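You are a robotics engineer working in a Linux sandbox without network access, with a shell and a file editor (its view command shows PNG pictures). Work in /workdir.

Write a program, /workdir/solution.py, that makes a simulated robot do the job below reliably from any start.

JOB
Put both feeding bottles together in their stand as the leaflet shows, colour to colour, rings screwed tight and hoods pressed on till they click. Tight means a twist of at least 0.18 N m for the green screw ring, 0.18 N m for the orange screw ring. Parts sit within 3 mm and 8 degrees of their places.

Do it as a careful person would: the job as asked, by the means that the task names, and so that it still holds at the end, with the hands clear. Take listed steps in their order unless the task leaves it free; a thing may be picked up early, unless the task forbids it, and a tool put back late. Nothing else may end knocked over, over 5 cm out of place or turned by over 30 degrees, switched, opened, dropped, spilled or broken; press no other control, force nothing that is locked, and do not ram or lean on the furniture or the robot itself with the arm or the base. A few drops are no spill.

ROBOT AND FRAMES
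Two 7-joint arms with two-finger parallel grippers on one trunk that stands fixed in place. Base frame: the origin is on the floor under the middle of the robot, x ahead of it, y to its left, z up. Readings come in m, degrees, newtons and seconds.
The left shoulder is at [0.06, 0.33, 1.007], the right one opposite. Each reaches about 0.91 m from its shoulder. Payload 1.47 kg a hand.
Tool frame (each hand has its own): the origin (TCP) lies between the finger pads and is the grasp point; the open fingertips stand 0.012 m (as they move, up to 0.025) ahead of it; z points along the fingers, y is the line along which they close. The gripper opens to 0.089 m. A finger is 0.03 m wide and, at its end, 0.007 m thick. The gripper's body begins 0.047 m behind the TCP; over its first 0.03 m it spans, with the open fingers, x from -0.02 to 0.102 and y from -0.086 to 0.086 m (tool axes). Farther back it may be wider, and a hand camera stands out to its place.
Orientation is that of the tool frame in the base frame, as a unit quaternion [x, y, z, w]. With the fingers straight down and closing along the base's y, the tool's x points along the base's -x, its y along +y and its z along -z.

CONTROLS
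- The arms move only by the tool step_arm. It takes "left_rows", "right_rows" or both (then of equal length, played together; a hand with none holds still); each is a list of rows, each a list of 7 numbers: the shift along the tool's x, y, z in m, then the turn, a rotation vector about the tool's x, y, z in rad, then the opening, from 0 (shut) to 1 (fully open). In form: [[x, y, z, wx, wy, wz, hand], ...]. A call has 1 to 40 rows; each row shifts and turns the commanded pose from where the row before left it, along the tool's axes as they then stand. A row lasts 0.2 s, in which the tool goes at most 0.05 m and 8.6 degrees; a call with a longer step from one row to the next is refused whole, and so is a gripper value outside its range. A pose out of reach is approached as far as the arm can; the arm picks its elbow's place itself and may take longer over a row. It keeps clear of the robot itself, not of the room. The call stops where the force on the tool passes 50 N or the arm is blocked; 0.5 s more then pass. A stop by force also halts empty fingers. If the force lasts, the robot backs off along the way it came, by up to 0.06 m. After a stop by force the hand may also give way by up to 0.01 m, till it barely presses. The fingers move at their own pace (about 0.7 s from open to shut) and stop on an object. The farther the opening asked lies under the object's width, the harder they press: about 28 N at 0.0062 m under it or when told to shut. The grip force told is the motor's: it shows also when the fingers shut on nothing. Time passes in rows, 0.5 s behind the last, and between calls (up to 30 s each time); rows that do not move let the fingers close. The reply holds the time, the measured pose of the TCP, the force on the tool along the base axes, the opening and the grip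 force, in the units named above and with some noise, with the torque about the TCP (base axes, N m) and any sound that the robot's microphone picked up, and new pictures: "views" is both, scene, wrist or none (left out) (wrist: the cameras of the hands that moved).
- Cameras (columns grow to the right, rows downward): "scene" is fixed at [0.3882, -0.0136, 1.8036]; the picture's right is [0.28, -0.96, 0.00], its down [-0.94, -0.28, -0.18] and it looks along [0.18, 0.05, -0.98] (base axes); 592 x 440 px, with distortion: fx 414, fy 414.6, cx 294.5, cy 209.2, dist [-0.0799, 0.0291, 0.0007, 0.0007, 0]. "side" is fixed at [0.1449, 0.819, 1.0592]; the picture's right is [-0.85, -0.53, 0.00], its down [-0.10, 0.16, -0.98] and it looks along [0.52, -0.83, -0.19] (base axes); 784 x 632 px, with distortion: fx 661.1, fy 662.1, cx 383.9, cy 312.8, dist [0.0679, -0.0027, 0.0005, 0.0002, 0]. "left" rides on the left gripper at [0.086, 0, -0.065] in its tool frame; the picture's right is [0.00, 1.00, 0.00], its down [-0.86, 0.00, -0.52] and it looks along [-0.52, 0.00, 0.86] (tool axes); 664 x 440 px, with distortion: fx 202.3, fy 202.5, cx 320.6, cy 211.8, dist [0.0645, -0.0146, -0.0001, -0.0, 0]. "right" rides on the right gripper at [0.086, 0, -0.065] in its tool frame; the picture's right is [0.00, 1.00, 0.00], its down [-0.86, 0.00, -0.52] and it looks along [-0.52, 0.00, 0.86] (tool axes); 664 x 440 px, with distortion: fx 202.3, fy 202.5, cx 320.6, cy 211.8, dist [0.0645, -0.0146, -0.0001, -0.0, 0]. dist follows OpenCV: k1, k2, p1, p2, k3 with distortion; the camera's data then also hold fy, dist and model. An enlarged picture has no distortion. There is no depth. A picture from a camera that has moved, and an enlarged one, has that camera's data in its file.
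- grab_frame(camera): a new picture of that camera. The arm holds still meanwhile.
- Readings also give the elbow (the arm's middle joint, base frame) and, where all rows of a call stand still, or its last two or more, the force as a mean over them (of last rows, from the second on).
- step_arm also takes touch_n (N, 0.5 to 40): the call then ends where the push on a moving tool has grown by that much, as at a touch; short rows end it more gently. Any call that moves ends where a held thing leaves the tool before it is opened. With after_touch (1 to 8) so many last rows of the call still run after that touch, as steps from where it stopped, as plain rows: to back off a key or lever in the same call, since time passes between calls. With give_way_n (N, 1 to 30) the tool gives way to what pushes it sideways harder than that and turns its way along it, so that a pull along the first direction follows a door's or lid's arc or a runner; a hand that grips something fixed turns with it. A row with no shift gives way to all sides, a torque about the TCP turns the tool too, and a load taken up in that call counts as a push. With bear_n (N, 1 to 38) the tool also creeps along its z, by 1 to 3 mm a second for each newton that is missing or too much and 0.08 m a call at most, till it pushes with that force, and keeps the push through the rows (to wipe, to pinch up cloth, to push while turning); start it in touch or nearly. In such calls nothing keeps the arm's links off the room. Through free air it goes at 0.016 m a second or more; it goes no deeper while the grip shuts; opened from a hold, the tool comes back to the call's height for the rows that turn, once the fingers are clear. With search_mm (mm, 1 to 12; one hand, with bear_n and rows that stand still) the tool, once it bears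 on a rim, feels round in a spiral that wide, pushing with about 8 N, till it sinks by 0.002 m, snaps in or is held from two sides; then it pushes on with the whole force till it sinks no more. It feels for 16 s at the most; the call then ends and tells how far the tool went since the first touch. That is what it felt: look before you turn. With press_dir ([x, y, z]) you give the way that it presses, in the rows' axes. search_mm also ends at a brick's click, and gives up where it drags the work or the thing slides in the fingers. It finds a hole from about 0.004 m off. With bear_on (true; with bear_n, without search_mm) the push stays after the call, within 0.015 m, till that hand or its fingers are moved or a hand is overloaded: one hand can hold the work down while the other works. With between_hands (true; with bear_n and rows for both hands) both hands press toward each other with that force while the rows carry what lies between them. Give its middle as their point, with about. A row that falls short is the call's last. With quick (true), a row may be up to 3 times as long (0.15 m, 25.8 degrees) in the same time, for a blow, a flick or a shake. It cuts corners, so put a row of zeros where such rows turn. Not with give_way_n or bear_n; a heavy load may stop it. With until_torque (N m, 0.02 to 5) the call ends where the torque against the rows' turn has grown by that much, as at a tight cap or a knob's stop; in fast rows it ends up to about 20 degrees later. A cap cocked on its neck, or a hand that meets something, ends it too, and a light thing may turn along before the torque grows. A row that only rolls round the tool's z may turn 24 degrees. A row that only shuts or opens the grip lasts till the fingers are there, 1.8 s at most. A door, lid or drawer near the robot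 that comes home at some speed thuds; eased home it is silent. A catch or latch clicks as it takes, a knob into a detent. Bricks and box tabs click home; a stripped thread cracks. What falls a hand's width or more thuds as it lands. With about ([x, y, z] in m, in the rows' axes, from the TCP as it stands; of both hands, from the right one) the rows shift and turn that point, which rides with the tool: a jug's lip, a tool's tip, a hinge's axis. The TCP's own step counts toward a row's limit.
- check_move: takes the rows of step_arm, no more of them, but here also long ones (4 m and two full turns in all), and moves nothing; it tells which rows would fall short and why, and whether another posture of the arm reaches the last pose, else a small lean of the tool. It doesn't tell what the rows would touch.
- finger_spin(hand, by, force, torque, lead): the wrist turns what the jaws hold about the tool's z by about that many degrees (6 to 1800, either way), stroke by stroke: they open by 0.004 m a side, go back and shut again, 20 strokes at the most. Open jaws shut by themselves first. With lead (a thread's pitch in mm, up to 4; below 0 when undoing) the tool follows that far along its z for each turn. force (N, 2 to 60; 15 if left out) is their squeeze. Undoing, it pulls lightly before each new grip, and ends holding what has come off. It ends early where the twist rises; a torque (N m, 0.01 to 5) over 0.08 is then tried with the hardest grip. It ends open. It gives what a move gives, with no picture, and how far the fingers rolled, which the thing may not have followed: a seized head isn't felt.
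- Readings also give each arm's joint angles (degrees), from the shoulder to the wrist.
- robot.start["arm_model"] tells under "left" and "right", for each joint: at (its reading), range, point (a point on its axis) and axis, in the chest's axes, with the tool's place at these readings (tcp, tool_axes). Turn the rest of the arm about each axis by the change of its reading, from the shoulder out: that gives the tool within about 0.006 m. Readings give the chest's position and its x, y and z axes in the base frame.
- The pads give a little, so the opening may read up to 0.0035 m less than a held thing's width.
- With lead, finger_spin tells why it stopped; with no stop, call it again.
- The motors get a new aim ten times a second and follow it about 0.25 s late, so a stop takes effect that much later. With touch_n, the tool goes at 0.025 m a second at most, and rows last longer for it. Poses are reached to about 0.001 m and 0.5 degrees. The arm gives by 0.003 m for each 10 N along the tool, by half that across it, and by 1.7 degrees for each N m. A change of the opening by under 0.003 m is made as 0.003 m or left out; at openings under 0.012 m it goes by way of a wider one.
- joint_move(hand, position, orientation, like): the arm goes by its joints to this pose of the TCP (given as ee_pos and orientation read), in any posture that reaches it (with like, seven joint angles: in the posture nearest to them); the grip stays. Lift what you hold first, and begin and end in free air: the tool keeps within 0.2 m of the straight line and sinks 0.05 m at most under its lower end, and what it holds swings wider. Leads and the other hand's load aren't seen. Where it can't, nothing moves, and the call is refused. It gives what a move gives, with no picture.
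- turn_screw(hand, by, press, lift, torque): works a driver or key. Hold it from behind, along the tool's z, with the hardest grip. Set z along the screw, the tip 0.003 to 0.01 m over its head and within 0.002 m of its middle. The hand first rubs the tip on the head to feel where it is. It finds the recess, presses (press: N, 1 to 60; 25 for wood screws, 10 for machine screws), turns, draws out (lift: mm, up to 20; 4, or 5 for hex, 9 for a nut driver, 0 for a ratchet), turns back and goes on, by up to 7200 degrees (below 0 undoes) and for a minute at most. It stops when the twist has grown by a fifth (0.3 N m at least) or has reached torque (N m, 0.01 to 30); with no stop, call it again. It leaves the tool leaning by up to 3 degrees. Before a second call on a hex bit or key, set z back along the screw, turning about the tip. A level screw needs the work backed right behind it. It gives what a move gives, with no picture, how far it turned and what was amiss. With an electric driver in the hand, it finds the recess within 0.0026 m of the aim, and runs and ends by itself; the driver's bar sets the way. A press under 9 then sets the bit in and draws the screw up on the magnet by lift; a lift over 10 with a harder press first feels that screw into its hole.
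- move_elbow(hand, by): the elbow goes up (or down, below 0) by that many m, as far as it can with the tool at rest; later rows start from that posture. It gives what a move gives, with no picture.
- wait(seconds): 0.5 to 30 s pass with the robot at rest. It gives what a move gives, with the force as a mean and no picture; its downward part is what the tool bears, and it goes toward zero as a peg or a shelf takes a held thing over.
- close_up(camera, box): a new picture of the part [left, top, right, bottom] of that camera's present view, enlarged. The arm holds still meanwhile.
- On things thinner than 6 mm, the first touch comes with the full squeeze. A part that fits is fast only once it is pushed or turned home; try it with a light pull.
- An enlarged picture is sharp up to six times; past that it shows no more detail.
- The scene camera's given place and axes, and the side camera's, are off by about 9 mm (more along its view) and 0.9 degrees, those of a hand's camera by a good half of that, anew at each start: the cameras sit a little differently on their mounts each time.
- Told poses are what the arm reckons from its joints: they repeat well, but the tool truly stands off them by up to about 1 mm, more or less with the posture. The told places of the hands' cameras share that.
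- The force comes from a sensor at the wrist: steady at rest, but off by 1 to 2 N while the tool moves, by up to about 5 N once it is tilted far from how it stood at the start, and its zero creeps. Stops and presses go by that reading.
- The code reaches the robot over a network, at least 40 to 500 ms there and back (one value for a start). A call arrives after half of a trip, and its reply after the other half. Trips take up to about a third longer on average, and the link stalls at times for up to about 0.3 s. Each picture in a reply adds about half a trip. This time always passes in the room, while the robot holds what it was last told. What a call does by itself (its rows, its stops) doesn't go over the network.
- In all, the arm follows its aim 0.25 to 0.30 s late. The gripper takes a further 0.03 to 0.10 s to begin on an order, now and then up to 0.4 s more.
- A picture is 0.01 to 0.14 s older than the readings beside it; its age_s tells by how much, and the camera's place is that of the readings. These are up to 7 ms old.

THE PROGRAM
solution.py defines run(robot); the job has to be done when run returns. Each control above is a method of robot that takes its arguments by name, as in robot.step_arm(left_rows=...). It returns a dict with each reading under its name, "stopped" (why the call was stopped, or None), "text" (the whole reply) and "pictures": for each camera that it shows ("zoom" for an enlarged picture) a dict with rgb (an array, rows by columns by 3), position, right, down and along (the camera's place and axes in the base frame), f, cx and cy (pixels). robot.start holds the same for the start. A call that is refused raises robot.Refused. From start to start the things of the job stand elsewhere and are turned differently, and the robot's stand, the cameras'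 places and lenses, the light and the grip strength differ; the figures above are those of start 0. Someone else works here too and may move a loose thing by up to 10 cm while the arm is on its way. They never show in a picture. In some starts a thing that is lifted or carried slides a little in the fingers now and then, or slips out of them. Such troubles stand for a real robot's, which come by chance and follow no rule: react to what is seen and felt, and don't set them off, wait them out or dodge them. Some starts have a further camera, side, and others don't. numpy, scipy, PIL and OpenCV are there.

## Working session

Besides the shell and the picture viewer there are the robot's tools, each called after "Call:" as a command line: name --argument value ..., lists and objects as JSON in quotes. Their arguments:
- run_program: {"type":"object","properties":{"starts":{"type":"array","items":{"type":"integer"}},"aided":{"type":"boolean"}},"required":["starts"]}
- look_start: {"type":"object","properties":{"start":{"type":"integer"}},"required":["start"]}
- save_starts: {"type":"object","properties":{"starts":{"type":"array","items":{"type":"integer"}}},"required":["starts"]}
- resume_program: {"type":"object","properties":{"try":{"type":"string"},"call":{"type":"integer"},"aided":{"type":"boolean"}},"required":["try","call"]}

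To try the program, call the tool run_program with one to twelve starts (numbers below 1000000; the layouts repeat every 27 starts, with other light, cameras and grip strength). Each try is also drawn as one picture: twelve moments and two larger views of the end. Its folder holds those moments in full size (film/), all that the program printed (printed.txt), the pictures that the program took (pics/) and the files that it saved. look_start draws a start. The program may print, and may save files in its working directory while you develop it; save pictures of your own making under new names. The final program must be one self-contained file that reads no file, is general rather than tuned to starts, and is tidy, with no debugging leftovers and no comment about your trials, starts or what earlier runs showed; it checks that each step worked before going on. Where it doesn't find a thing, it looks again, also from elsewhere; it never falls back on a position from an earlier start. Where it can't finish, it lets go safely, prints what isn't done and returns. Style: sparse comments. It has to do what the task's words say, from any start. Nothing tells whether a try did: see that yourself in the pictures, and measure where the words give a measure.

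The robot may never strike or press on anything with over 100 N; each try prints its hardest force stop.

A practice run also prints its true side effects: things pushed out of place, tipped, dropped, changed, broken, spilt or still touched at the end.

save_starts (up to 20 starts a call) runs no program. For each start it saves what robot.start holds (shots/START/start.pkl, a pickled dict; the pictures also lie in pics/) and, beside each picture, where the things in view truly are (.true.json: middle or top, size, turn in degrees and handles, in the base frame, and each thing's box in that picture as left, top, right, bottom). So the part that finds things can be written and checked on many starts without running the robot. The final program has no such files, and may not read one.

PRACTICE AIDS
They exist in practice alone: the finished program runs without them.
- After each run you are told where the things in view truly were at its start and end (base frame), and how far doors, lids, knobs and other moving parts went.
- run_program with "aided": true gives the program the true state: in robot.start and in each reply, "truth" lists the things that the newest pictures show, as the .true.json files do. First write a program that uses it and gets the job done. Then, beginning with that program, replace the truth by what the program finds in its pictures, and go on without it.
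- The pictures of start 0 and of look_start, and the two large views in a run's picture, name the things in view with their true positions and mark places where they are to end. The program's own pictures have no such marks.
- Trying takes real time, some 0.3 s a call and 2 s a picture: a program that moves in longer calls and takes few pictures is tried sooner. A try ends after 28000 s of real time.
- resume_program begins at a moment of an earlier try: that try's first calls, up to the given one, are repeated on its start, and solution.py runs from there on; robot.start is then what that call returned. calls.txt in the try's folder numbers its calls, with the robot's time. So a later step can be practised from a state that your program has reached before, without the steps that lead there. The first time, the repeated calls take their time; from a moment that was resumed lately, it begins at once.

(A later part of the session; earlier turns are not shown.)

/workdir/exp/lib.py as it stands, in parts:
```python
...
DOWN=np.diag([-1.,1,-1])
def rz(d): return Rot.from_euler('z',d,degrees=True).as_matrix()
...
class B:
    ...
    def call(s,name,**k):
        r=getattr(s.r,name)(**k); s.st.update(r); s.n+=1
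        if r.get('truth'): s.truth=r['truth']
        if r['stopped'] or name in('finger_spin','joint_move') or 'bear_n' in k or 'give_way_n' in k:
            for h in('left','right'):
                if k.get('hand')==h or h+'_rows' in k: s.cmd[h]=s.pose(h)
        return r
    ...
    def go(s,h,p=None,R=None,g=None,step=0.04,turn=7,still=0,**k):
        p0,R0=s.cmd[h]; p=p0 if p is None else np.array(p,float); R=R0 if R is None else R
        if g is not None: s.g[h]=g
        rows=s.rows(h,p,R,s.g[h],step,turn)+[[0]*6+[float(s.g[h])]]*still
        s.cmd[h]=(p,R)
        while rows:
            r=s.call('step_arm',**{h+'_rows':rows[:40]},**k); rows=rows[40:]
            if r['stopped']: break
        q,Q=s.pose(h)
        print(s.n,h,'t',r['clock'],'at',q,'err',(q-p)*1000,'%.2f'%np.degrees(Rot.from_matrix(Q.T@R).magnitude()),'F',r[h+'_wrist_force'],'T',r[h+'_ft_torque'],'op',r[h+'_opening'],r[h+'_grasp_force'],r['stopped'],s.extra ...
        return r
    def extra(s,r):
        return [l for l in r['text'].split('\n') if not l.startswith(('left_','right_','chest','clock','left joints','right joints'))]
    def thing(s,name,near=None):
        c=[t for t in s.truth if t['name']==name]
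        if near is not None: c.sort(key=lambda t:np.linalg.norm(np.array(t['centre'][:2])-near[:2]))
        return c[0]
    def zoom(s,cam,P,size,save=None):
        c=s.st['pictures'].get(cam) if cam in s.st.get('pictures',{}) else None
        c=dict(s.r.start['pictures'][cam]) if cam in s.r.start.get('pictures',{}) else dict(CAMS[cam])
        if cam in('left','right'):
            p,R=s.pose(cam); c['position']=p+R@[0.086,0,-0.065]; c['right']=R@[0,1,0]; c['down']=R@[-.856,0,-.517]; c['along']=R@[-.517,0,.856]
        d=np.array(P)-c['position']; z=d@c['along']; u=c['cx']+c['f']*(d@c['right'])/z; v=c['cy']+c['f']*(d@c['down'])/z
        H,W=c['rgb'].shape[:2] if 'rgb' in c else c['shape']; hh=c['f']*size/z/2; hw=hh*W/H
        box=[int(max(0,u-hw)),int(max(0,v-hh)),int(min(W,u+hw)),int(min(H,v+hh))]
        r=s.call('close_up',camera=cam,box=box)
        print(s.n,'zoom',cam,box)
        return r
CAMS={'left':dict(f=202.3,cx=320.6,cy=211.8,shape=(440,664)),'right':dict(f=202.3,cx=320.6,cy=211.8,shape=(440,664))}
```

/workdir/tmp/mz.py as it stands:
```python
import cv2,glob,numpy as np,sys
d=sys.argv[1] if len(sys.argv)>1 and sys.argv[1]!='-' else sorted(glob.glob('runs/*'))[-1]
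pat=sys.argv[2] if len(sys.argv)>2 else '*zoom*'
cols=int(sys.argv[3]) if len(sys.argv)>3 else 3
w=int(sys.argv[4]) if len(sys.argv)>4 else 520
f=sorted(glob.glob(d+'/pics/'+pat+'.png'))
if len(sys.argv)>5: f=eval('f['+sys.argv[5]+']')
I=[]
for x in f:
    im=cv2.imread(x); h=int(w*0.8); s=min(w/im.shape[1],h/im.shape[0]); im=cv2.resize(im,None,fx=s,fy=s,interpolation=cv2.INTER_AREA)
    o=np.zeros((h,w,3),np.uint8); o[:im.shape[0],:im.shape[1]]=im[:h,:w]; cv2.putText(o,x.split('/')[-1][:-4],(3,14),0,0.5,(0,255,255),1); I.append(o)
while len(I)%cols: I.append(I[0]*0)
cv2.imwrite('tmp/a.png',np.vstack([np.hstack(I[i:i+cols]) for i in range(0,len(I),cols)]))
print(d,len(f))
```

View /workdir/tmp/a.png

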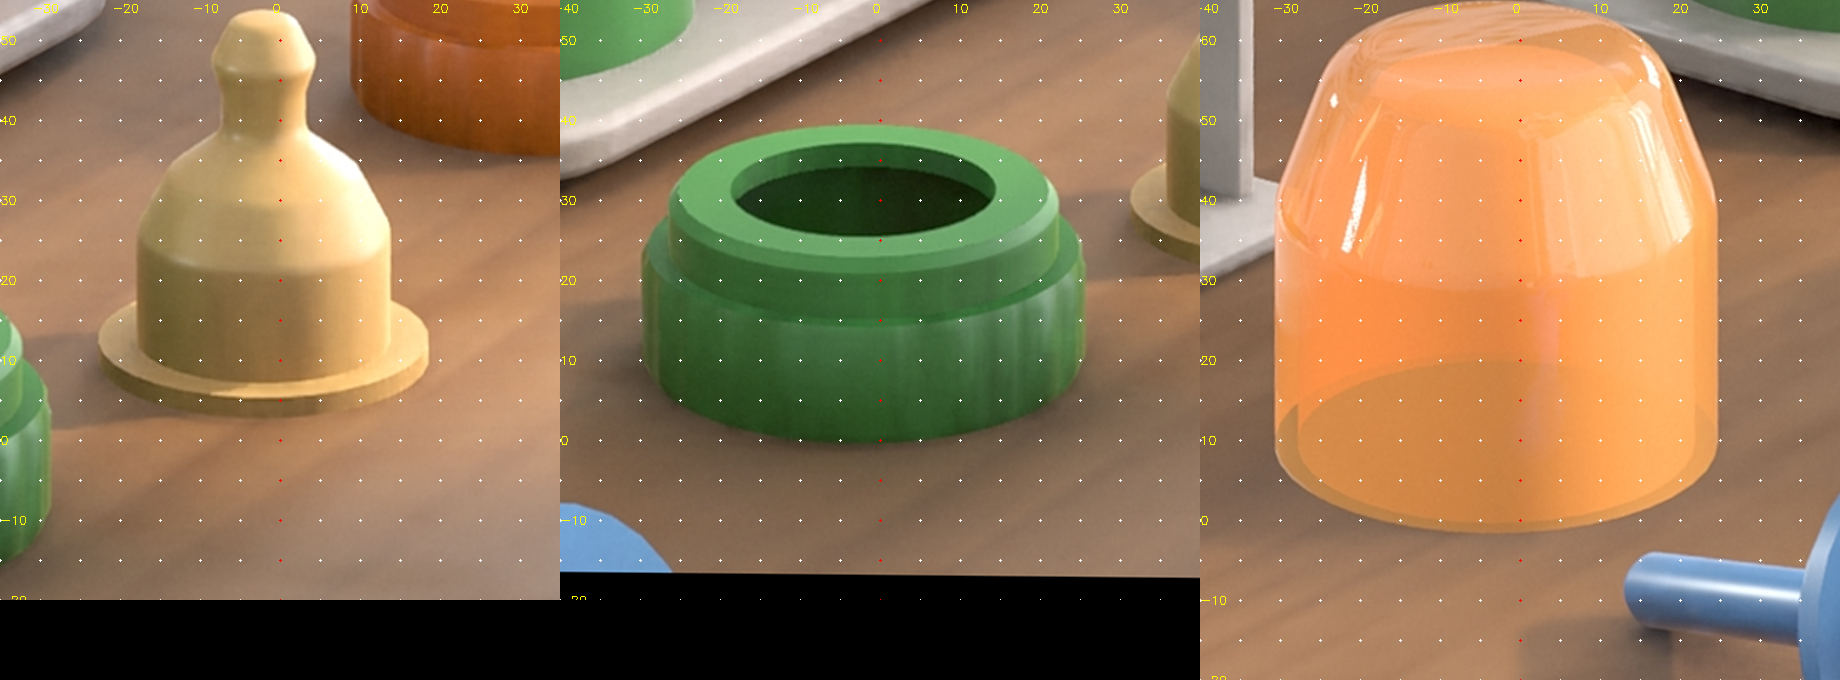

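View /workdir/tmp/b.png

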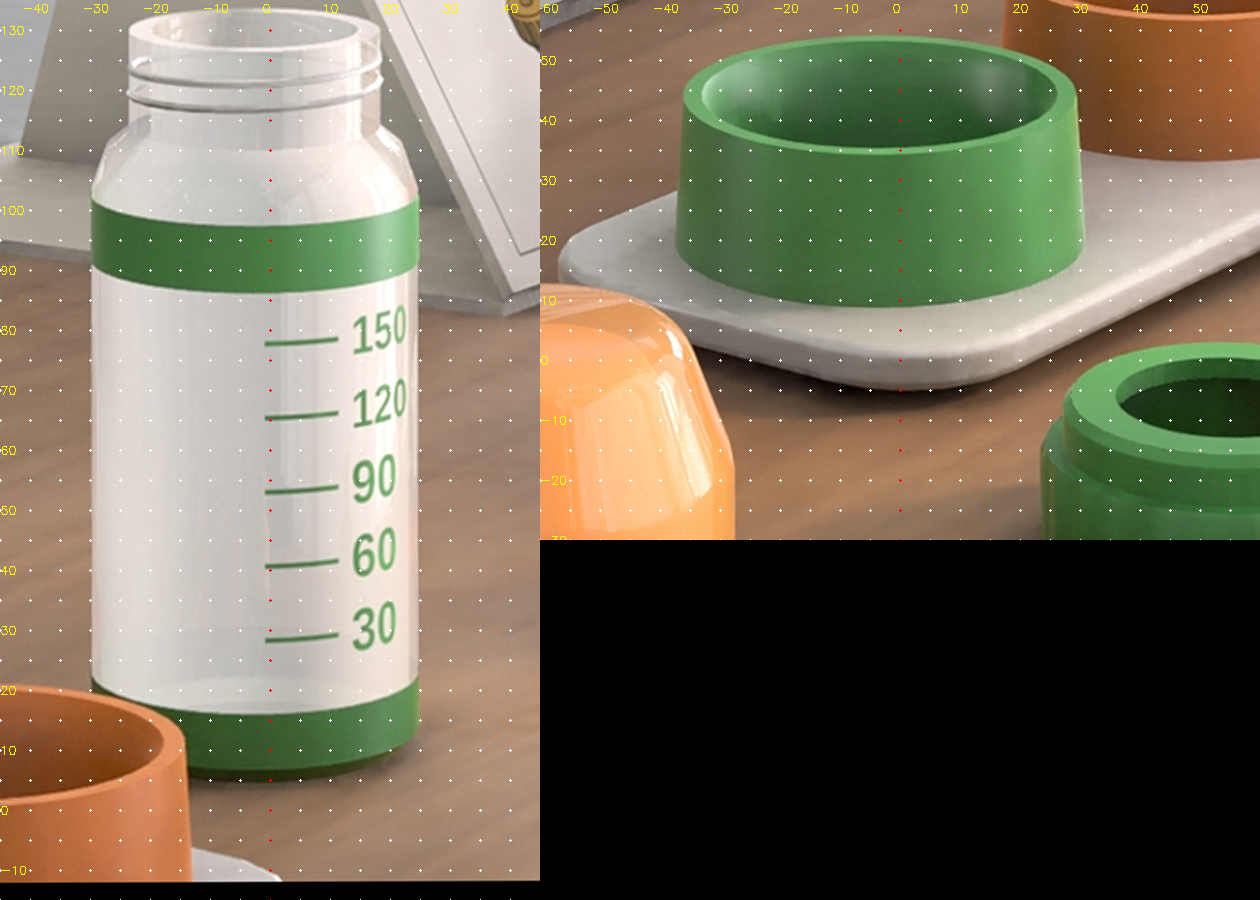

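```bash
cd /workdir
cat > exp/e2.py <<'E'
def run(robot):
    b=B(robot)
    st=b.thing('bottle stand'); S=np.array(st['centre']); u=rz(st['yaw'])@[0.045,0,0]
    sock={'green':S-u,'orange':S+u}
    T=list(b.truth)
    b.go('left',[0.40,0.35,1.1])
    for col in ('green','orange'):
        b.truth=T
        P=np.array(b.thing(col+' feeding bottle')['centre'])
        R=rz(0)@DOWN
        b.go('right',[P[0],P[1],0.95],R,g=0.8)
        b.zoom('right',P,0.16)
        b.go('right',[P[0],P[1],0.868],R,step=0.02)
        b.go('right',g=0.38,still=3)
        b.go('right',[P[0],P[1],0.92],step=0.02,still=2)
        b.call('grab_frame',camera='right')
        s=sock[col]
        b.go('right',[s[0],s[1],0.92],still=2)
        b.zoom('side',[s[0],s[1],0.82],0.2)
        b.go('right',[s[0],s[1],0.86],step=0.005,touch_n=6)
        b.go('right',still=3)
        if col=='green':
            for k in range(3): b.go('right',R=b.cmd['right'][1]@rz(15),turn=3,until_torque=0.3)
        b.go('right',g=0.7,still=3)
        b.go('right',[s[0],s[1],0.97])
        b.zoom('side',[s[0],s[1],0.82],0.2)
        print([t for t in b.truth if 'bottle' in t['name']])
E
cat exp/lib.py exp/e2.py > solution.py
```

```text
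(no output)
```

Call:
run_program --starts '[9]' --aided true

```text
start 9: the program ran to its end; ended at 48 s after 30 calls; force stops 0; side effects: none; picture: runs/006_start9/film.png
truly, at the start (base frame, m): bottle stand middle [0.6, 0.007, 0.757], turned -86.0 degrees; green feeding bottle middle [0.64, -0.168, 0.799], turned -72.0 degrees; vent tube middle [0.431, 0.165, 0.754], turned -65.0 degrees; teat middle [0.427, -0.006, 0.761], turned -98.0 degrees; orange feeding bottle middle [0.696, -0.266, 0.799], turned 57.0 degrees; vent tube middle [0.717, 0.347, 0.753], turned 87.0 degrees; teat middle [0.694, 0.113, 0.761], turned 168.0 degrees; green screw ring middle [0.527, 0.197, 0.75], turned 65.0 degrees; green hood middle [0.472, -0.24, 0.765], turned -26.0 degrees; orange screw ring middle [0.436, -0.095, 0.75], turned 73.0 degrees; orange hood middle [0.468, 0.3, 0.765], turned -80.0 degrees; cone sieve middle [0.465, -0.42, 0.774], turned -90.0 degrees; press bowl middle [0.629, -0.4, 0.773], turned -12.0 degrees; pulp cup middle [0.465, -0.53, 0.769], turned -90.0 degrees; drip rack middle [0.65, 0.28, 0.774], turned -90.0 degrees
truly, at the end (base frame, m): bottle stand middle [0.6, 0.006, 0.757], turned -86.0 degrees; green feeding bottle middle [0.597, 0.051, 0.809], turned -118.0 degrees; vent tube middle [0.431, 0.165, 0.754], turned -65.0 degrees; teat middle [0.427, -0.006, 0.761], turned -98.0 degrees; orange feeding bottle middle [0.603, -0.039, 0.809], turned 57.0 degrees; vent tube middle [0.717, 0.347, 0.753], turned 87.0 degrees; teat middle [0.694, 0.113, 0.761], turned 168.0 degrees; green screw ring middle [0.527, 0.197, 0.75], turned 65.0 degrees; green hood middle [0.472, -0.24, 0.765], turned -26.0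 degrees; orange screw ring middle [0.436, -0.095, 0.75], turned 73.0 degrees; orange hood middle [0.468, 0.3, 0.765], turned -80.0 degrees; leaflet middle [0.837, 0.045, 0.873], turned -89.0 degrees; drip rack middle [0.65, 0.28, 0.774], turned -90.0 degrees; press bowl middle [0.629, -0.4, 0.773], turned -12.0 degrees; cone sieve middle [0.465, -0.42, 0.774], turned -90.0 degrees
: [0.696, -0.266, 0.799], 'size': [0.054, 0.054, 0.118], 'yaw': 57.0, 'tilt': 0, 'foot_top_z': [0.74, 0.858]}]
18 right t 30.3 at [ 0.696  -0.2656  0.9505] err [0.  0.4 0.5] 0.41 F [-0.1, -0.3, 0.1] T [0.05, -0.01, 0.0] op 0.0716 0.0 None [] q [8, 35, -4, 70, 2, 74, -175]
19 zoom right [214, 107, 427, 248]
20 right t 33.0 at [ 0.6952 -0.2664  0.869 ] err [-0.8 -0.4  1. ] 0.41 F [0.0, 0.0, 0.5] T [0.01, -0.01, -0.01] op 0.0716 0.1 None [] q [8, 38, -3, 79, 2, 63, -175]
21 right t 34.8 at [ 0.6956 -0.2673  0.8683] err [-0.4 -1.3  0.3] 0.32 F [0.1, 0.3, 0.2] T [-0.06, 0.01, 0.0] op 0.0412 17.2 None [] q [8, 38, -2, 79, 2, 62, -175]
22 right t 36.5 at [ 0.6956 -0.2665  0.9205] err [-0.4 -0.5  0.5] 0.26 F [0.4, -0.2, -0.5] T [0.04, 0.05, 0.0] op 0.0412 16.8 None [] q [7, 36, -2, 74, 1, 70, -175]
24 right t 39.2 at [ 0.6027 -0.0384  0.9204] err [-0.439  -0.5096  0.4   ] 0.16 F [-0.3, -0.2, -0.1] T [0.04, -0.05, -0.01] op 0.0412 16.9 None [] q [26, 31, 3, 82, -2, 67, -151]
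25 zoom side [390, 275, 594, 439]
26 right t 42.5 at [ 0.6029 -0.0385  0.8777] err [-0.239  -0.6096 17.7   ] 0.23 F [-0.1, -0.3, 0.8] T [-0.14, -0.02, 0.0] op 0.0412 16.6 stopped in row 12 (right hand): the force on the tool changed by as much as was asked; the commanded pose now lies on the row's line, as far along as the tool got ["stopped in row 12 (right hand): the force on the tool changed by as much as was asked; the commanded pose now lies on the row's line, as far along as the tool got"] q [26, 33, 3, 86, -2, 61, -150]
27 right t 43.9 at [ 0.603  -0.0386  0.8777] err [ 0.1 -0.1  0. ] 0.11 F [-0.1, 0.0, 0.2] T [-0.08, -0.03, 0.0] op 0.0412 16.4 None [] q [26, 33, 3, 86, -2, 61, -150]
28 right t 45.6 at [ 0.603  -0.0386  0.8778] err [ 0.1 -0.1  0.1] 0.11 F [0.2, 0.1, 0.4] T [-0.01, 0.02, 0.0] op 0.0624 0.0 None [] q [26, 33, 3, 86, -2, 61, -150]
29 right t 47.6 at [ 0.6028 -0.0383  0.9693] err [-0.339  -0.4096 -0.7   ] 0.11 F [0.3, 0.1, 0.5] T [-0.01, 0.04, 0.0] op 0.0624 0.0 None [] q [25, 30, 4, 76, -2, 74, -150]
30 zoom side [390, 275, 594, 439]
[{'name': 'bottle stand', 'centre': [0.6, 0.006, 0.757], 'size': [0.18, 0.088, 0.034], 'yaw': -86.0, 'tilt': 0, 'foot_top_z': [0.74, 0.774]}, {'name': 'green feeding bottle', 'centre': [0.597, 0.051, 0.809], 'size': [0.054, 0.054, 0.118], 'yaw': -118.0, 'tilt': 0, 'foot_top_z': [0.75, 0.868]}, {'name': 'orange feeding bottle', 'centre': [0.603, -0.039, 0.809], 'size': [0.054, 0.054, 0.118], 'yaw': 57.0, 'tilt': 0, 'foot_top_z': [0.75, 0.868]}]
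```

```bash
cd /workdir; python3 tmp/mz.py - '*' 4 420 '4:'; cut -c1-230 $(ls -d runs/* | tail -1)/printed.txt | head -22
```

```text
runs/006_start9 8
1 left t 2.6 at [0.3999 0.349  1.1   ] err [-0.1 -1.   0. ] 0.00 F [0.2, -0.2, 0.1] T [0.03, 0.03, 0.01] op 0.0888 0.0 None [] q [50, -36, -37, 119, -20, 91, -162]
2 right t 5.5 at [ 0.6401 -0.1669  0.9508] err [0.1 1.1 0.8] 0.16 F [0.7, 0.0, 0.1] T [-0.01, 0.09, 0.0] op 0.0709 0.1 None [] q [42, 31, -35, 83, 18, 71, -175]
3 zoom right [213, 107, 426, 248]
4 right t 7.4 at [ 0.6393 -0.1675  0.8679] err [-0.7  0.5 -0.1] 0.23 F [-0.3, -0.5, 0.3] T [0.07, -0.04, 0.0] op 0.0709 0.1 None [] q [39, 34, -29, 91, 18, 60, -175]
5 right t 10.0 at [ 0.6393 -0.1676  0.8683] err [-0.7  0.4  0.3] 0.26 F [-0.2, -0.3, 0.0] T [0.05, -0.03, 0.0] op 0.0412 16.6 None [] q [39, 34, -29, 91, 18, 60, -175]
6 right t 11.7 at [ 0.6401 -0.1679  0.9197] err [ 0.1  0.1 -0.3] 0.26 F [-0.3, -0.1, -0.6] T [0.02, -0.04, 0.0] op 0.0412 17.4 None [] q [38, 31, -29, 87, 16, 66, -174]
8 right t 14.2 at [0.597  0.0519 0.9191] err [ 0.139   0.0096 -0.9   ] 0.11 F [-0.2, -0.4, -0.4] T [0.06, -0.03, 0.0] op 0.0412 16.8 None [] q [49, 43, -22, 66, 16, 74, -152]
9 zoom side [361, 259, 549, 411]
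10 right t 17.4 at [0.5971 0.0521 0.8783] err [ 0.239   0.2096 18.3   ] 0.00 F [0.3, 0.2, 1.1] T [0.02, 0.05, 0.0] op 0.0412 17.3 stopped in row 12 (right hand): the force on the tool changed by as much as was asked; the commanded
11 right t 18.8 at [0.597  0.0523 0.8783] err [-0.1  0.2  0. ] 0.00 F [0.5, 0.2, 0.8] T [0.02, 0.02, 0.0] op 0.0412 17.1 None [] q [50, 45, -23, 70, 18, 69, -153]
12 right t 20.5 at [0.597  0.0515 0.8785] err [-0.1 -0.6  0.2] 0.24 F [0.2, 0.5, 0.4] T [0.02, -0.08, -0.01] op 0.0412 16.8 None [] q [51, 45, -25, 70, 19, 69, -139]
13 right t 22.1 at [0.5969 0.0517 0.8785] err [-0.2 -0.4  0.2] 0.17 F [0.1, 0.0, 0.6] T [0.01, -0.03, 0.0] op 0.0412 16.0 None [] q [52, 46, -27, 70, 21, 69, -125]
14 right t 23.8 at [0.5969 0.0519 0.8783] err [-0.2 -0.2  0. ] 0.26 F [-0.2, 0.1, -0.4] T [0.06, -0.02, -0.01] op 0.0412 16.5 None [] q [55, 47, -32, 69, 24, 70, -111]
15 right t 25.5 at [0.597  0.0518 0.8783] err [-0.1 -0.3  0. ] 0.26 F [-0.2, -0.3, -0.1] T [0.04, -0.03, -0.01] op 0.0624 0.1 None [] q [55, 47, -32, 69, 24, 70, -111]
16 right t 26.9 at [0.5971 0.051  0.9705] err [ 0.239  -0.8904  0.5   ] 0.12 F [0.0, 0.4, 0.6] T [-0.06, -0.02, -0.02] op 0.0624 0.0 None [] q [52, 44, -30, 57, 21, 84, -109]
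17 zoom side [361, 259, 549, 411]
[{'name': 'bottle stand', 'centre': [0.6, 0.006, 0.757], 'size': [0.18, 0.088, 0.034], 'yaw': -86.0, 'tilt': 0, 'foot_top_z': [0.74, 0.774]}, {'name': 'green feeding bottle', 'centre': [0.597, 0.051, 0.809], 'size': [0.054, 0.054,
18 right t 30.3 at [ 0.696  -0.2656  0.9505] err [0.  0.4 0.5] 0.41 F [-0.1, -0.3, 0.1] T [0.05, -0.01, 0.0] op 0.0716 0.0 None [] q [8, 35, -4, 70, 2, 74, -175]
19 zoom right [214, 107, 427, 248]
20 right t 33.0 at [ 0.6952 -0.2664  0.869 ] err [-0.8 -0.4  1. ] 0.41 F [0.0, 0.0, 0.5] T [0.01, -0.01, -0.01] op 0.0716 0.1 None [] q [8, 38, -3, 79, 2, 63, -175]
21 right t 34.8 at [ 0.6956 -0.2673  0.8683] err [-0.4 -1.3  0.3] 0.32 F [0.1, 0.3, 0.2] T [-0.06, 0.01, 0.0] op 0.0412 17.2 None [] q [8, 38, -2, 79, 2, 62, -175]
22 right t 36.5 at [ 0.6956 -0.2665  0.9205] err [-0.4 -0.5  0.5] 0.26 F [0.4, -0.2, -0.5] T [0.04, 0.05, 0.0] op 0.0412 16.8 None [] q [7, 36, -2, 74, 1, 70, -175]
```

View /workdir/tmp/a.png

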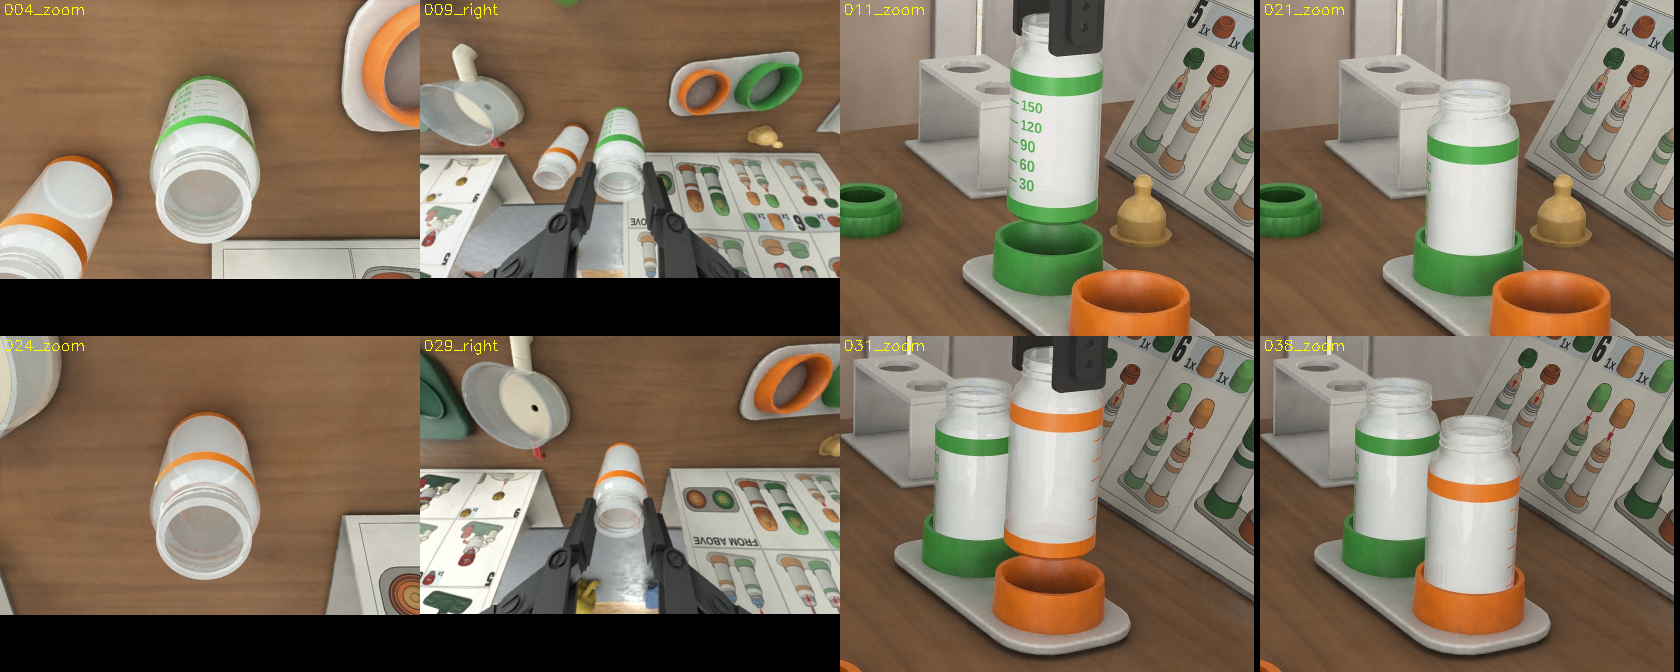

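```bash
cd /workdir
python3 - <<'E'
s=open('exp/lib.py').read()
s=s.replace("r['stopped'],s.extra(r),","(r['stopped'] or '')[:75],[l[:150] for l in s.extra(r) if not l.startswith('stopped')],")
s=s.replace("'T',r[h+'_ft_torque']","'Tz',r[h+'_ft_torque'][2]").replace("'err',(q-p)*1000,","'err',np.round((q-p)*1000,1),")
s=s.replace("        print(s.n,'zoom',cam,box)\n","")
s=s.replace("c=dict(s.r.start['pictures'][cam]) if cam in s.r.start.get('pictures',{}) else dict(CAMS[cam])","""if cam not in CAMS: CAMS[cam]=s.call('grab_frame',camera=cam)['pictures'][cam]
        c=dict(CAMS[cam])""")
s+='''
def tr(b,*names):
    print('   TRUTH',[(t['name'],t['centre'],t['yaw'],t['tilt']) for t in b.truth if any(n in t['name'] for n in names)])
def ventdir(pic):
    import cv2
    im=pic['rgb'].astype(int); m=(im[...,2]>im[...,0]+40)
    n,l,st,_=cv2.connectedComponentsWithStats(m.astype(np.uint8)); m=l==1+np.argmax(st[1:,4])
    v,u=np.nonzero(m); d=pic['along']+np.outer((u-pic['cx'])/pic['f'],pic['right'])+np.outer((v-pic['cy'])/pic['f'],pic['down'])
    X=pic['position']+d*((0.759-pic['position'][2])/d[:,2])[:,None]; c=X.mean(0)
    k=np.argsort(-np.linalg.norm(X-c,axis=1))[:30]; e=d[k].mean(0); tip=pic['position']+e*(0.744-pic['position'][2])/e[2]
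    a=c-tip; a[2]=0
    return a/np.linalg.norm(a)
'''
open('exp/lib.py','w').write(s)
E
cat > exp/e3.py <<'E'
def run(robot):
    b=B(robot)
    G=np.array([0.597,0.051,0.868])
    b.go('right',[0.5,-0.25,1.05])
    V=np.array([0.431,0.165,0.754])
    b.go('left',[V[0]+0.086,V[1],0.93],DOWN,g=0.5)
    a=ventdir(b.zoom('left',V,0.12)['pictures']['zoom']); print('knob dir',a)
    ax=a*np.cos(np.radians(16))+[0,0,np.sin(np.radians(16))]
    K=V+ax*(0.069-0.0375)
    yaw=np.degrees(np.arctan2(-a[1],-a[0])); print(yaw)
    R=np.array([ax,np.cross(np.cross(ax,np.cross(ax,[0,0,1]))/np.cos(np.radians(16)),ax),np.cross(ax,np.cross(ax,[0,0,1]))/np.cos(np.radians(16))]).T
    print(R,np.linalg.det(R))
    P=V+ax*(0.063-0.0375+0.016)-R[:,2]*(0.025-0.012)
    b.go('left',P-R[:,2]*0.06,R)
    b.zoom('left',V,0.12)
    b.go('left',P,R,step=0.01)
    b.zoom('left',V,0.12)
    b.go('left',g=0.1,still=4)
    b.go('left',P+[0,0,0.2],R)
    b.zoom('left',P+[0,0,0.2],0.14)
    off=R.T@(V+ax*(0.059-0.0375)-P)
    az=np.radians(-35); z=np.array([np.cos(az),np.sin(az),0]); x=np.array([0,0,1.]); R2=np.array([x,np.cross(z,x),z]).T
    b.go('left',G+[0,0,0.09]-R2@off,R2)
    b.zoom('side',G+[0,0,0.04],0.16)
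    b.go('left',G+[0,0,-0.005]-R2@off,R2,step=0.005,touch_n=4)
    b.zoom('side',G,0.12)
    b.go('left',g=0.55,still=3)
    b.go('left',b.cmd['left'][0]+[0,0,0.06])
    b.zoom('side',G,0.12); tr(b,'vent')
    Tt=np.array([0.427,-0.006,0.74])
    b.go('left',[0.45,0.1,1.0],rz(-20)@DOWN)
    b.go('left',Tt+[0,0,0.12],g=0.6)
    b.go('left',Tt+[0,0,0.029],step=0.02)
    b.go('left',g=0.27,still=3)
    b.zoom('left',Tt+[0,0,0.02],0.1)
    b.go('left',Tt+[0,0,0.2])
    b.go('left',G+[0,0,0.06])
    b.zoom('side',G+[0,0,0.02],0.12)
    b.go('left',G+[0,0,0.025],step=0.005,touch_n=4)
    b.go('left',g=0.6,still=3)
    b.go('left',G+[0,0,0.1])
    b.zoom('side',G+[0,0,0.02],0.12); tr(b,'vent','teat')
    Q=np.array([0.527,0.197,0.74])
    b.go('left',Q+[0,0,0.2],g=0.85)
    b.go('left',Q+[0,0,0.025],step=0.03)
    b.go('left',g=0.52,still=3)
    b.zoom('left',Q+[0,0,0.02],0.1)
    b.go('left',Q+[0,0,0.22])
    b.go('left',G+[0,0,0.09])
    b.zoom('side',G+[0,0,0.03],0.12)
    b.go('left',G+[0,0,0.005],step=0.005,touch_n=4)
    b.zoom('side',G+[0,0,0.01],0.12); tr(b,'vent','teat','green s','green f')
E
cat exp/lib.py exp/e3.py > solution.py
```

```text
(no output)
```

Call:
resume_program --try "runs/006_start9" --call 30 --aided true

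```text
start 9: the program ran to its end; ended at 112 s after 39 calls; force stops 0; side effects: fb green ring is still touched; picture: runs/007_start9/film.png
truly, at the start (base frame, m): bottle stand middle [0.6, 0.007, 0.757], turned -86.0 degrees; green feeding bottle middle [0.64, -0.168, 0.799], turned -72.0 degrees; vent tube middle [0.431, 0.165, 0.754], turned -65.0 degrees; teat middle [0.427, -0.006, 0.761], turned -98.0 degrees; orange feeding bottle middle [0.696, -0.266, 0.799], turned 57.0 degrees; vent tube middle [0.717, 0.347, 0.753], turned 87.0 degrees; teat middle [0.694, 0.113, 0.761], turned 168.0 degrees; green screw ring middle [0.527, 0.197, 0.75], turned 65.0 degrees; green hood middle [0.472, -0.24, 0.765], turned -26.0 degrees; orange screw ring middle [0.436, -0.095, 0.75], turned 73.0 degrees; orange hood middle [0.468, 0.3, 0.765], turned -80.0 degrees; cone sieve middle [0.465, -0.42, 0.774], turned -90.0 degrees; press bowl middle [0.629, -0.4, 0.773], turned -12.0 degrees; pulp cup middle [0.465, -0.53, 0.769], turned -90.0 degrees; drip rack middle [0.65, 0.28, 0.774], turned -90.0 degrees
truly, at the end (base frame, m): bottle stand middle [0.6, 0.006, 0.757], turned -86.0 degrees; green feeding bottle middle [0.597, 0.052, 0.809], turned -118.0 degrees; vent tube middle [0.598, 0.053, 0.846], turned 43.0 degrees; teat middle [0.598, 0.053, 0.892], turned -102.0 degrees; orange feeding bottle middle [0.603, -0.039, 0.809], turned 57.0 degrees; vent tube middle [0.717, 0.347, 0.753], turned 87.0 degrees; teat middle [0.694, 0.113, 0.761], turned 168.0 degrees; green screw ring middle [0.598, 0.052, 0.872], turned 65.0 degrees; green hood middle [0.472, -0.24, 0.765], turned -26.0 degrees; orange screw ring middle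 [0.436, -0.095, 0.75], turned 73.0 degrees; orange hood middle [0.468, 0.3, 0.765], turned -80.0 degrees; leaflet middle [0.837, 0.045, 0.873], turned -89.0 degrees; drip rack middle [0.65, 0.28, 0.774], turned -90.0 degrees; cone sieve middle [0.465, -0.42, 0.774], turned -90.0 degrees; press bowl middle [0.629, -0.4, 0.773], turned -12.0 degrees; pulp cup middle [0.465, -0.53, 0.769], turned -90.0 degrees
97] err [-0.3 -1.   0.7] 0.22 F [0.4, -0.1, 0.0] Tz 0.01 op 0.0532 0.0  [] q [71, 27, -29, 121, 21, 37, -173]
22 left t 85.6 at [ 0.4269 -0.0067  0.7693] err [-0.1 -0.7  0.3] 0.22 F [0.2, 0.1, 0.1] Tz 0.0 op 0.0264 5.4  [] q [71, 27, -29, 122, 21, 37, -173]
24 left t 88.2 at [ 0.4263 -0.0072  0.9397] err [-0.7 -1.2 -0.3] 0.22 F [0.3, 0.0, -0.2] Tz 0.01 op 0.0264 5.0  [] q [70, 8, -29, 113, 4, 60, -161]
25 left t 90.6 at [0.5961 0.0499 0.9273] err [-0.9 -1.1 -0.7] 0.51 F [0.1, -0.1, -0.2] Tz 0.01 op 0.0264 4.6  [] q [35, 28, -9, 86, 5, 66, -175]
27 left t 92.5 at [0.597  0.0499 0.9117] err [ 0.  -1.1 18.7] 0.55 F [0.5, 0.1, -0.5] Tz 0.01 op 0.0264 4.8 stopped in row 5 (left hand): the force on the tool changed by as much as w [] q [34, 29, -9, 87, 5, 64, -175]
28 left t 95.2 at [0.5971 0.0511 0.9117] err [0.1 1.2 0. ] 0.00 F [0.4, 0.0, -0.2] Tz 0.0 op 0.0528 0.0  [] q [34, 29, -9, 87, 5, 64, -175]
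29 left t 96.4 at [0.5971 0.0523 0.9683] err [0.1 1.3 0.3] 0.00 F [0.6, 0.0, -0.6] Tz 0.0 op 0.0528 0.1  [] q [33, 27, -8, 81, 4, 72, -175]
   TRUTH [('vent tube', [0.597, 0.052, 0.845], 44.0, 0), ('teat', [0.597, 0.053, 0.892], -102.0, 0), ('vent tube', [0.717, 0.347, 0.753], 87.0, 74), ('teat', [0.694, 0.113, 0.761], 168.0, 0)]
31 left t 99.1 at [0.5275 0.1984 0.9406] err [0.5 1.4 0.6] 0.38 F [0.0, 0.0, -0.3] Tz 0.01 op 0.076 0.0  [] q [-49, 11, 68, 116, -12, 60, -175]
32 left t 101.7 at [0.5276 0.1992 0.7655] err [0.6 2.2 0.5] 0.38 F [0.3, 0.0, -0.2] Tz 0.01 op 0.076 0.0  [] q [-31, 32, 47, 123, -37, 40, -158]
33 left t 103.7 at [0.5274 0.1994 0.7667] err [0.4 2.4 1.7] 0.38 F [0.4, 0.4, 0.5] Tz 0.0 op 0.0549 21.7  [] q [-31, 32, 47, 123, -37, 40, -158]
35 left t 105.6 at [0.5271 0.199  0.9606] err [0.1 2.  0.6] 0.41 F [0.3, -0.1, -1.1] Tz 0.01 op 0.0549 21.8  [] q [-54, 11, 74, 114, -12, 64, -175]
36 left t 107.4 at [0.597  0.0532 0.9581] err [0.  2.2 0.1] 0.38 F [0.0, -0.1, -0.2] Tz 0.01 op 0.0549 21.9  [] q [-11, 39, 56, 81, -32, 77, -154]
38 left t 111.5 at [0.5978 0.0524 0.8883] err [ 0.8  1.4 15.3] 0.38 F [0.4, 0.1, 0.4] Tz 0.01 op 0.0549 21.9 stopped in row 16 (left hand): the force on the tool changed by as much as  [] q [-11, 42, 53, 87, -35, 68, -152]
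   TRUTH [('green feeding bottle', [0.597, 0.052, 0.809], -118.0, 0), ('vent tube', [0.598, 0.053, 0.846], 43.0, 0), ('teat', [0.598, 0.053, 0.892], -102.0, 0), ('vent tube', [0.717, 0.347, 0.753], 87.0, 74), ('teat', [0.694, 0.113, 0.761], 168.0, 0), ('green screw ring', [0.598, 0.052, 0.872], 65.0, 0)]
```

```bash
cd /workdir; python3 tmp/mz.py - '*zoom*' 4 420; cut -c1-200 $(ls -d runs/* | tail -1)/printed.txt | head -24
```

```text
runs/007_start9 14
1 right t 50.6 at [ 0.5004 -0.2491  1.0501] err [0.4 0.9 0.1] 0.00 F [-0.2, -0.1, 0.1] Tz -0.01 op 0.0624 0.0  [] q [12, -6, -2, 110, 0, 76, -169]
2 left t 52.9 at [0.5166 0.1652 0.9299] err [-0.4  0.2 -0.1] 0.28 F [0.4, -0.2, -0.3] Tz 0.02 op 0.0445 0.0  [] q [61, 7, -43, 117, 6, 58, -164]
knob dir [-0.8689 -0.4951  0.    ]
29.674109474931466
[[-0.8352 -0.4951 -0.2395]
 [-0.4759  0.8689 -0.1365]
 [ 0.2756  0.     -0.9613]] 1.0
4 left t 55.6 at [0.4136 0.156  0.8359] err [-0.2  0.8  0.3] 0.18 F [0.4, -0.1, -0.3] Tz 0.0 op 0.0445 0.1  [] q [60, 6, -40, 133, 20, 54, -144]
6 left t 57.6 at [0.3994 0.1481 0.7775] err [-0.1  1.1 -0.4] 0.17 F [0.3, -0.3, 0.0] Tz -0.01 op 0.0445 0.1  [] q [62, 15, -39, 137, 31, 46, -152]
8 left t 59.9 at [0.3993 0.1481 0.7777] err [-0.2  1.1 -0.2] 0.17 F [0.5, -0.3, 0.0] Tz -0.01 op 0.0204 27.6  [] q [62, 15, -39, 137, 31, 46, -152]
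9 left t 61.5 at [0.3988 0.1477 0.9783] err [-0.7  0.7  0.4] 0.17 F [0.5, -0.2, -0.3] Tz -0.01 op 0.0204 28.4  [] q [65, -12, -41, 124, 6, 74, -127]
11 left t 66.2 at [0.5865 0.0593 0.9782] err [0.1 0.8 0.2] 0.18 F [0.7, -0.1, -0.6] Tz -0.04 op 0.0204 28.3  [] q [77, 12, -54, 139, 167, 59, -164]
14 left t 71.2 at [0.5861 0.0594 0.8932] err [-0.3  0.9 10.2] 0.17 F [1.0, 0.0, -0.5] Tz -0.08 op 0.0204 28.1 stopped in row 19 (left hand): the force on the tool changed by as much as  [] q [72, 31, 
16 left t 73.1 at [0.5863 0.0594 0.8936] err [0.2 0.  0.4] 0.08 F [1.0, -0.2, -0.3] Tz -0.05 op 0.0491 0.0  [] q [72, 31, -47, 139, 175, 74, -157]
17 left t 74.2 at [0.586  0.0604 0.953 ] err [-0.1  1.  -0.2] 0.29 F [1.2, -0.2, -0.2] Tz -0.08 op 0.0491 0.0  [] q [76, 18, -53, 140, 169, 63, -161]
   TRUTH [('vent tube', [0.597, 0.052, 0.845], 44.0, 0), ('vent tube', [0.717, 0.347, 0.753], 87.0, 74)]
19 left t 80.2 at [0.451  0.1003 1.0009] err [1.  0.3 0.9] 0.19 F [0.5, -0.1, -0.2] Tz 0.01 op 0.0491 0.1  [] q [94, -9, -60, 116, -8, 69, -163]
20 left t 82.0 at [ 0.4274 -0.0062  0.8601] err [ 0.4 -0.2  0.1] 0.22 F [0.2, -0.1, -0.3] Tz 0.02 op 0.0532 0.1  [] q [92, 21, -53, 119, 22, 51, -173]
21 left t 83.6 at [ 0.4267 -0.007   0.7697] err [-0.3 -1.   0.7] 0.22 F [0.4, -0.1, 0.0] Tz 0.01 op 0.0532 0.0  [] q [71, 27, -29, 121, 21, 37, -173]
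22 left t 85.6 at [ 0.4269 -0.0067  0.7693] err [-0.1 -0.7  0.3] 0.22 F [0.2, 0.1, 0.1] Tz 0.0 op 0.0264 5.4  [] q [71, 27, -29, 122, 21, 37, -173]
24 left t 88.2 at [ 0.4263 -0.0072  0.9397] err [-0.7 -1.2 -0.3] 0.22 F [0.3, 0.0, -0.2] Tz 0.01 op 0.0264 5.0  [] q [70, 8, -29, 113, 4, 60, -161]
25 left t 90.6 at [0.5961 0.0499 0.9273] err [-0.9 -1.1 -0.7] 0.51 F [0.1, -0.1, -0.2] Tz 0.01 op 0.0264 4.6  [] q [35, 28, -9, 86, 5, 66, -175]
27 left t 92.5 at [0.597  0.0499 0.9117] err [ 0.  -1.1 18.7] 0.55 F [0.5, 0.1, -0.5] Tz 0.01 op 0.0264 4.8 stopped in row 5 (left hand): the force on the tool changed by as much as w [] q [34, 29, -9
28 left t 95.2 at [0.5971 0.0511 0.9117] err [0.1 1.2 0. ] 0.00 F [0.4, 0.0, -0.2] Tz 0.0 op 0.0528 0.0  [] q [34, 29, -9, 87, 5, 64, -175]
```

View /workdir/tmp/a.png

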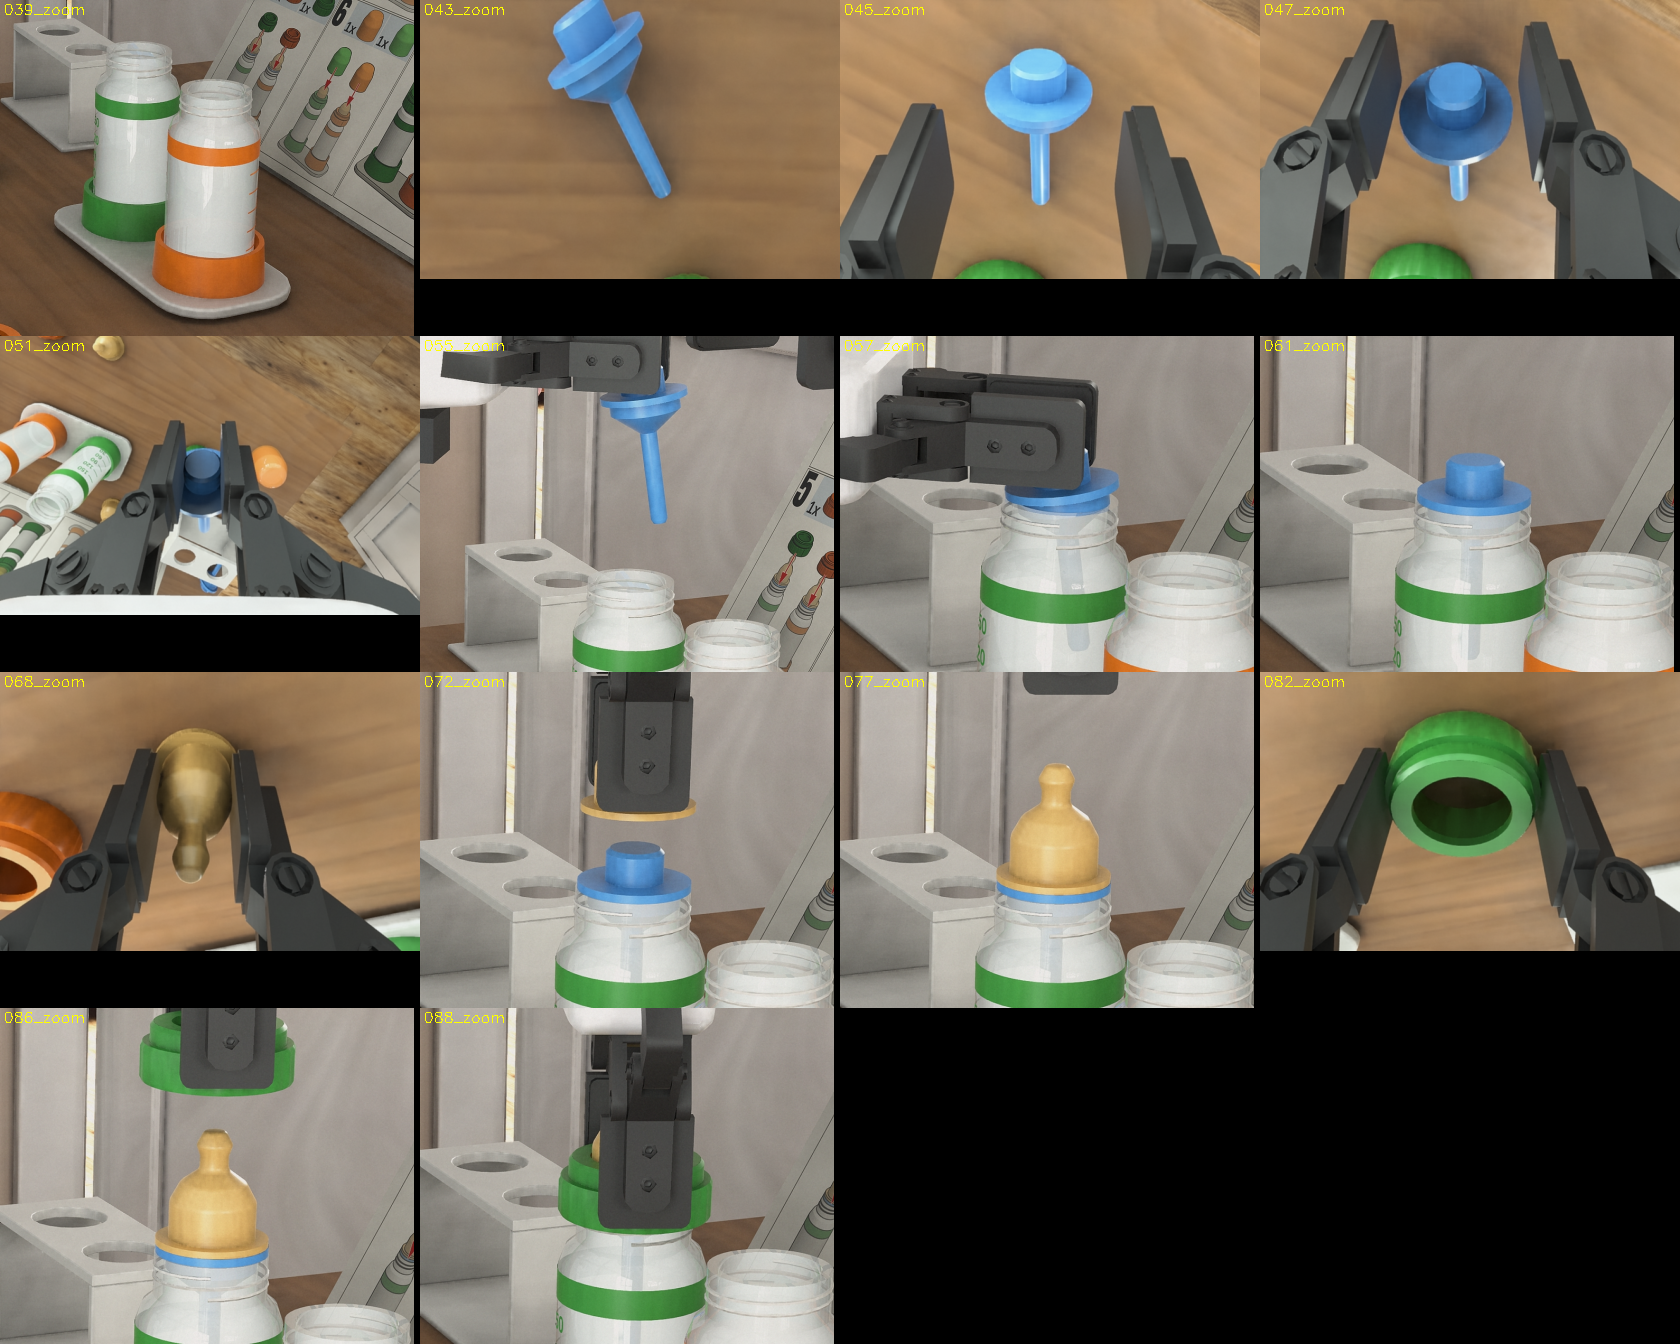

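```bash
cd /workdir
tail -3 runs/007_start9/calls.txt
cat > exp/e4.py <<'E'
def show(b,h,r):
    print(b.n,'t',r['clock'],r[h+'_ee_pos'],'F',r[h+'_wrist_force'],'T',r[h+'_ft_torque'],'op',r[h+'_opening'],r[h+'_grasp_force'],'q',r[h+'_joint angles'],r['stopped'],b.extra(r))
def run(robot):
    b=B(robot); b.g['left']=0.52
    G=np.array([0.597,0.052,0.868])
    r=b.call('finger_spin',hand='left',by=360,lead=4,force=15,torque=0.22); show(b,'left',r); b.g['left']=r['left_opening']/0.0888
    b.zoom('side',G+[0,0,-0.02],0.16); tr(b,'green s','green f','stand')
    az=np.radians(35); t=np.radians(70)
    z=np.array([np.cos(az)*np.sin(t),np.sin(az)*np.sin(t),-np.cos(t)]); y=np.array([np.sin(az),-np.cos(az),0]); R=np.array([np.cross(y,z),y,z]).T
    print(R)
    H=G+[0,0,-0.05]
    b.go('right',H-z*0.15+[0,0,0.04],R,g=0.8)
    b.zoom('side',G+[0,0,-0.02],0.3)
E
cat exp/lib.py exp/e4.py > solution.py
```

```text
67 107.5 s close_up
68 111.5 s step_arm
69 111.6 s close_up
```

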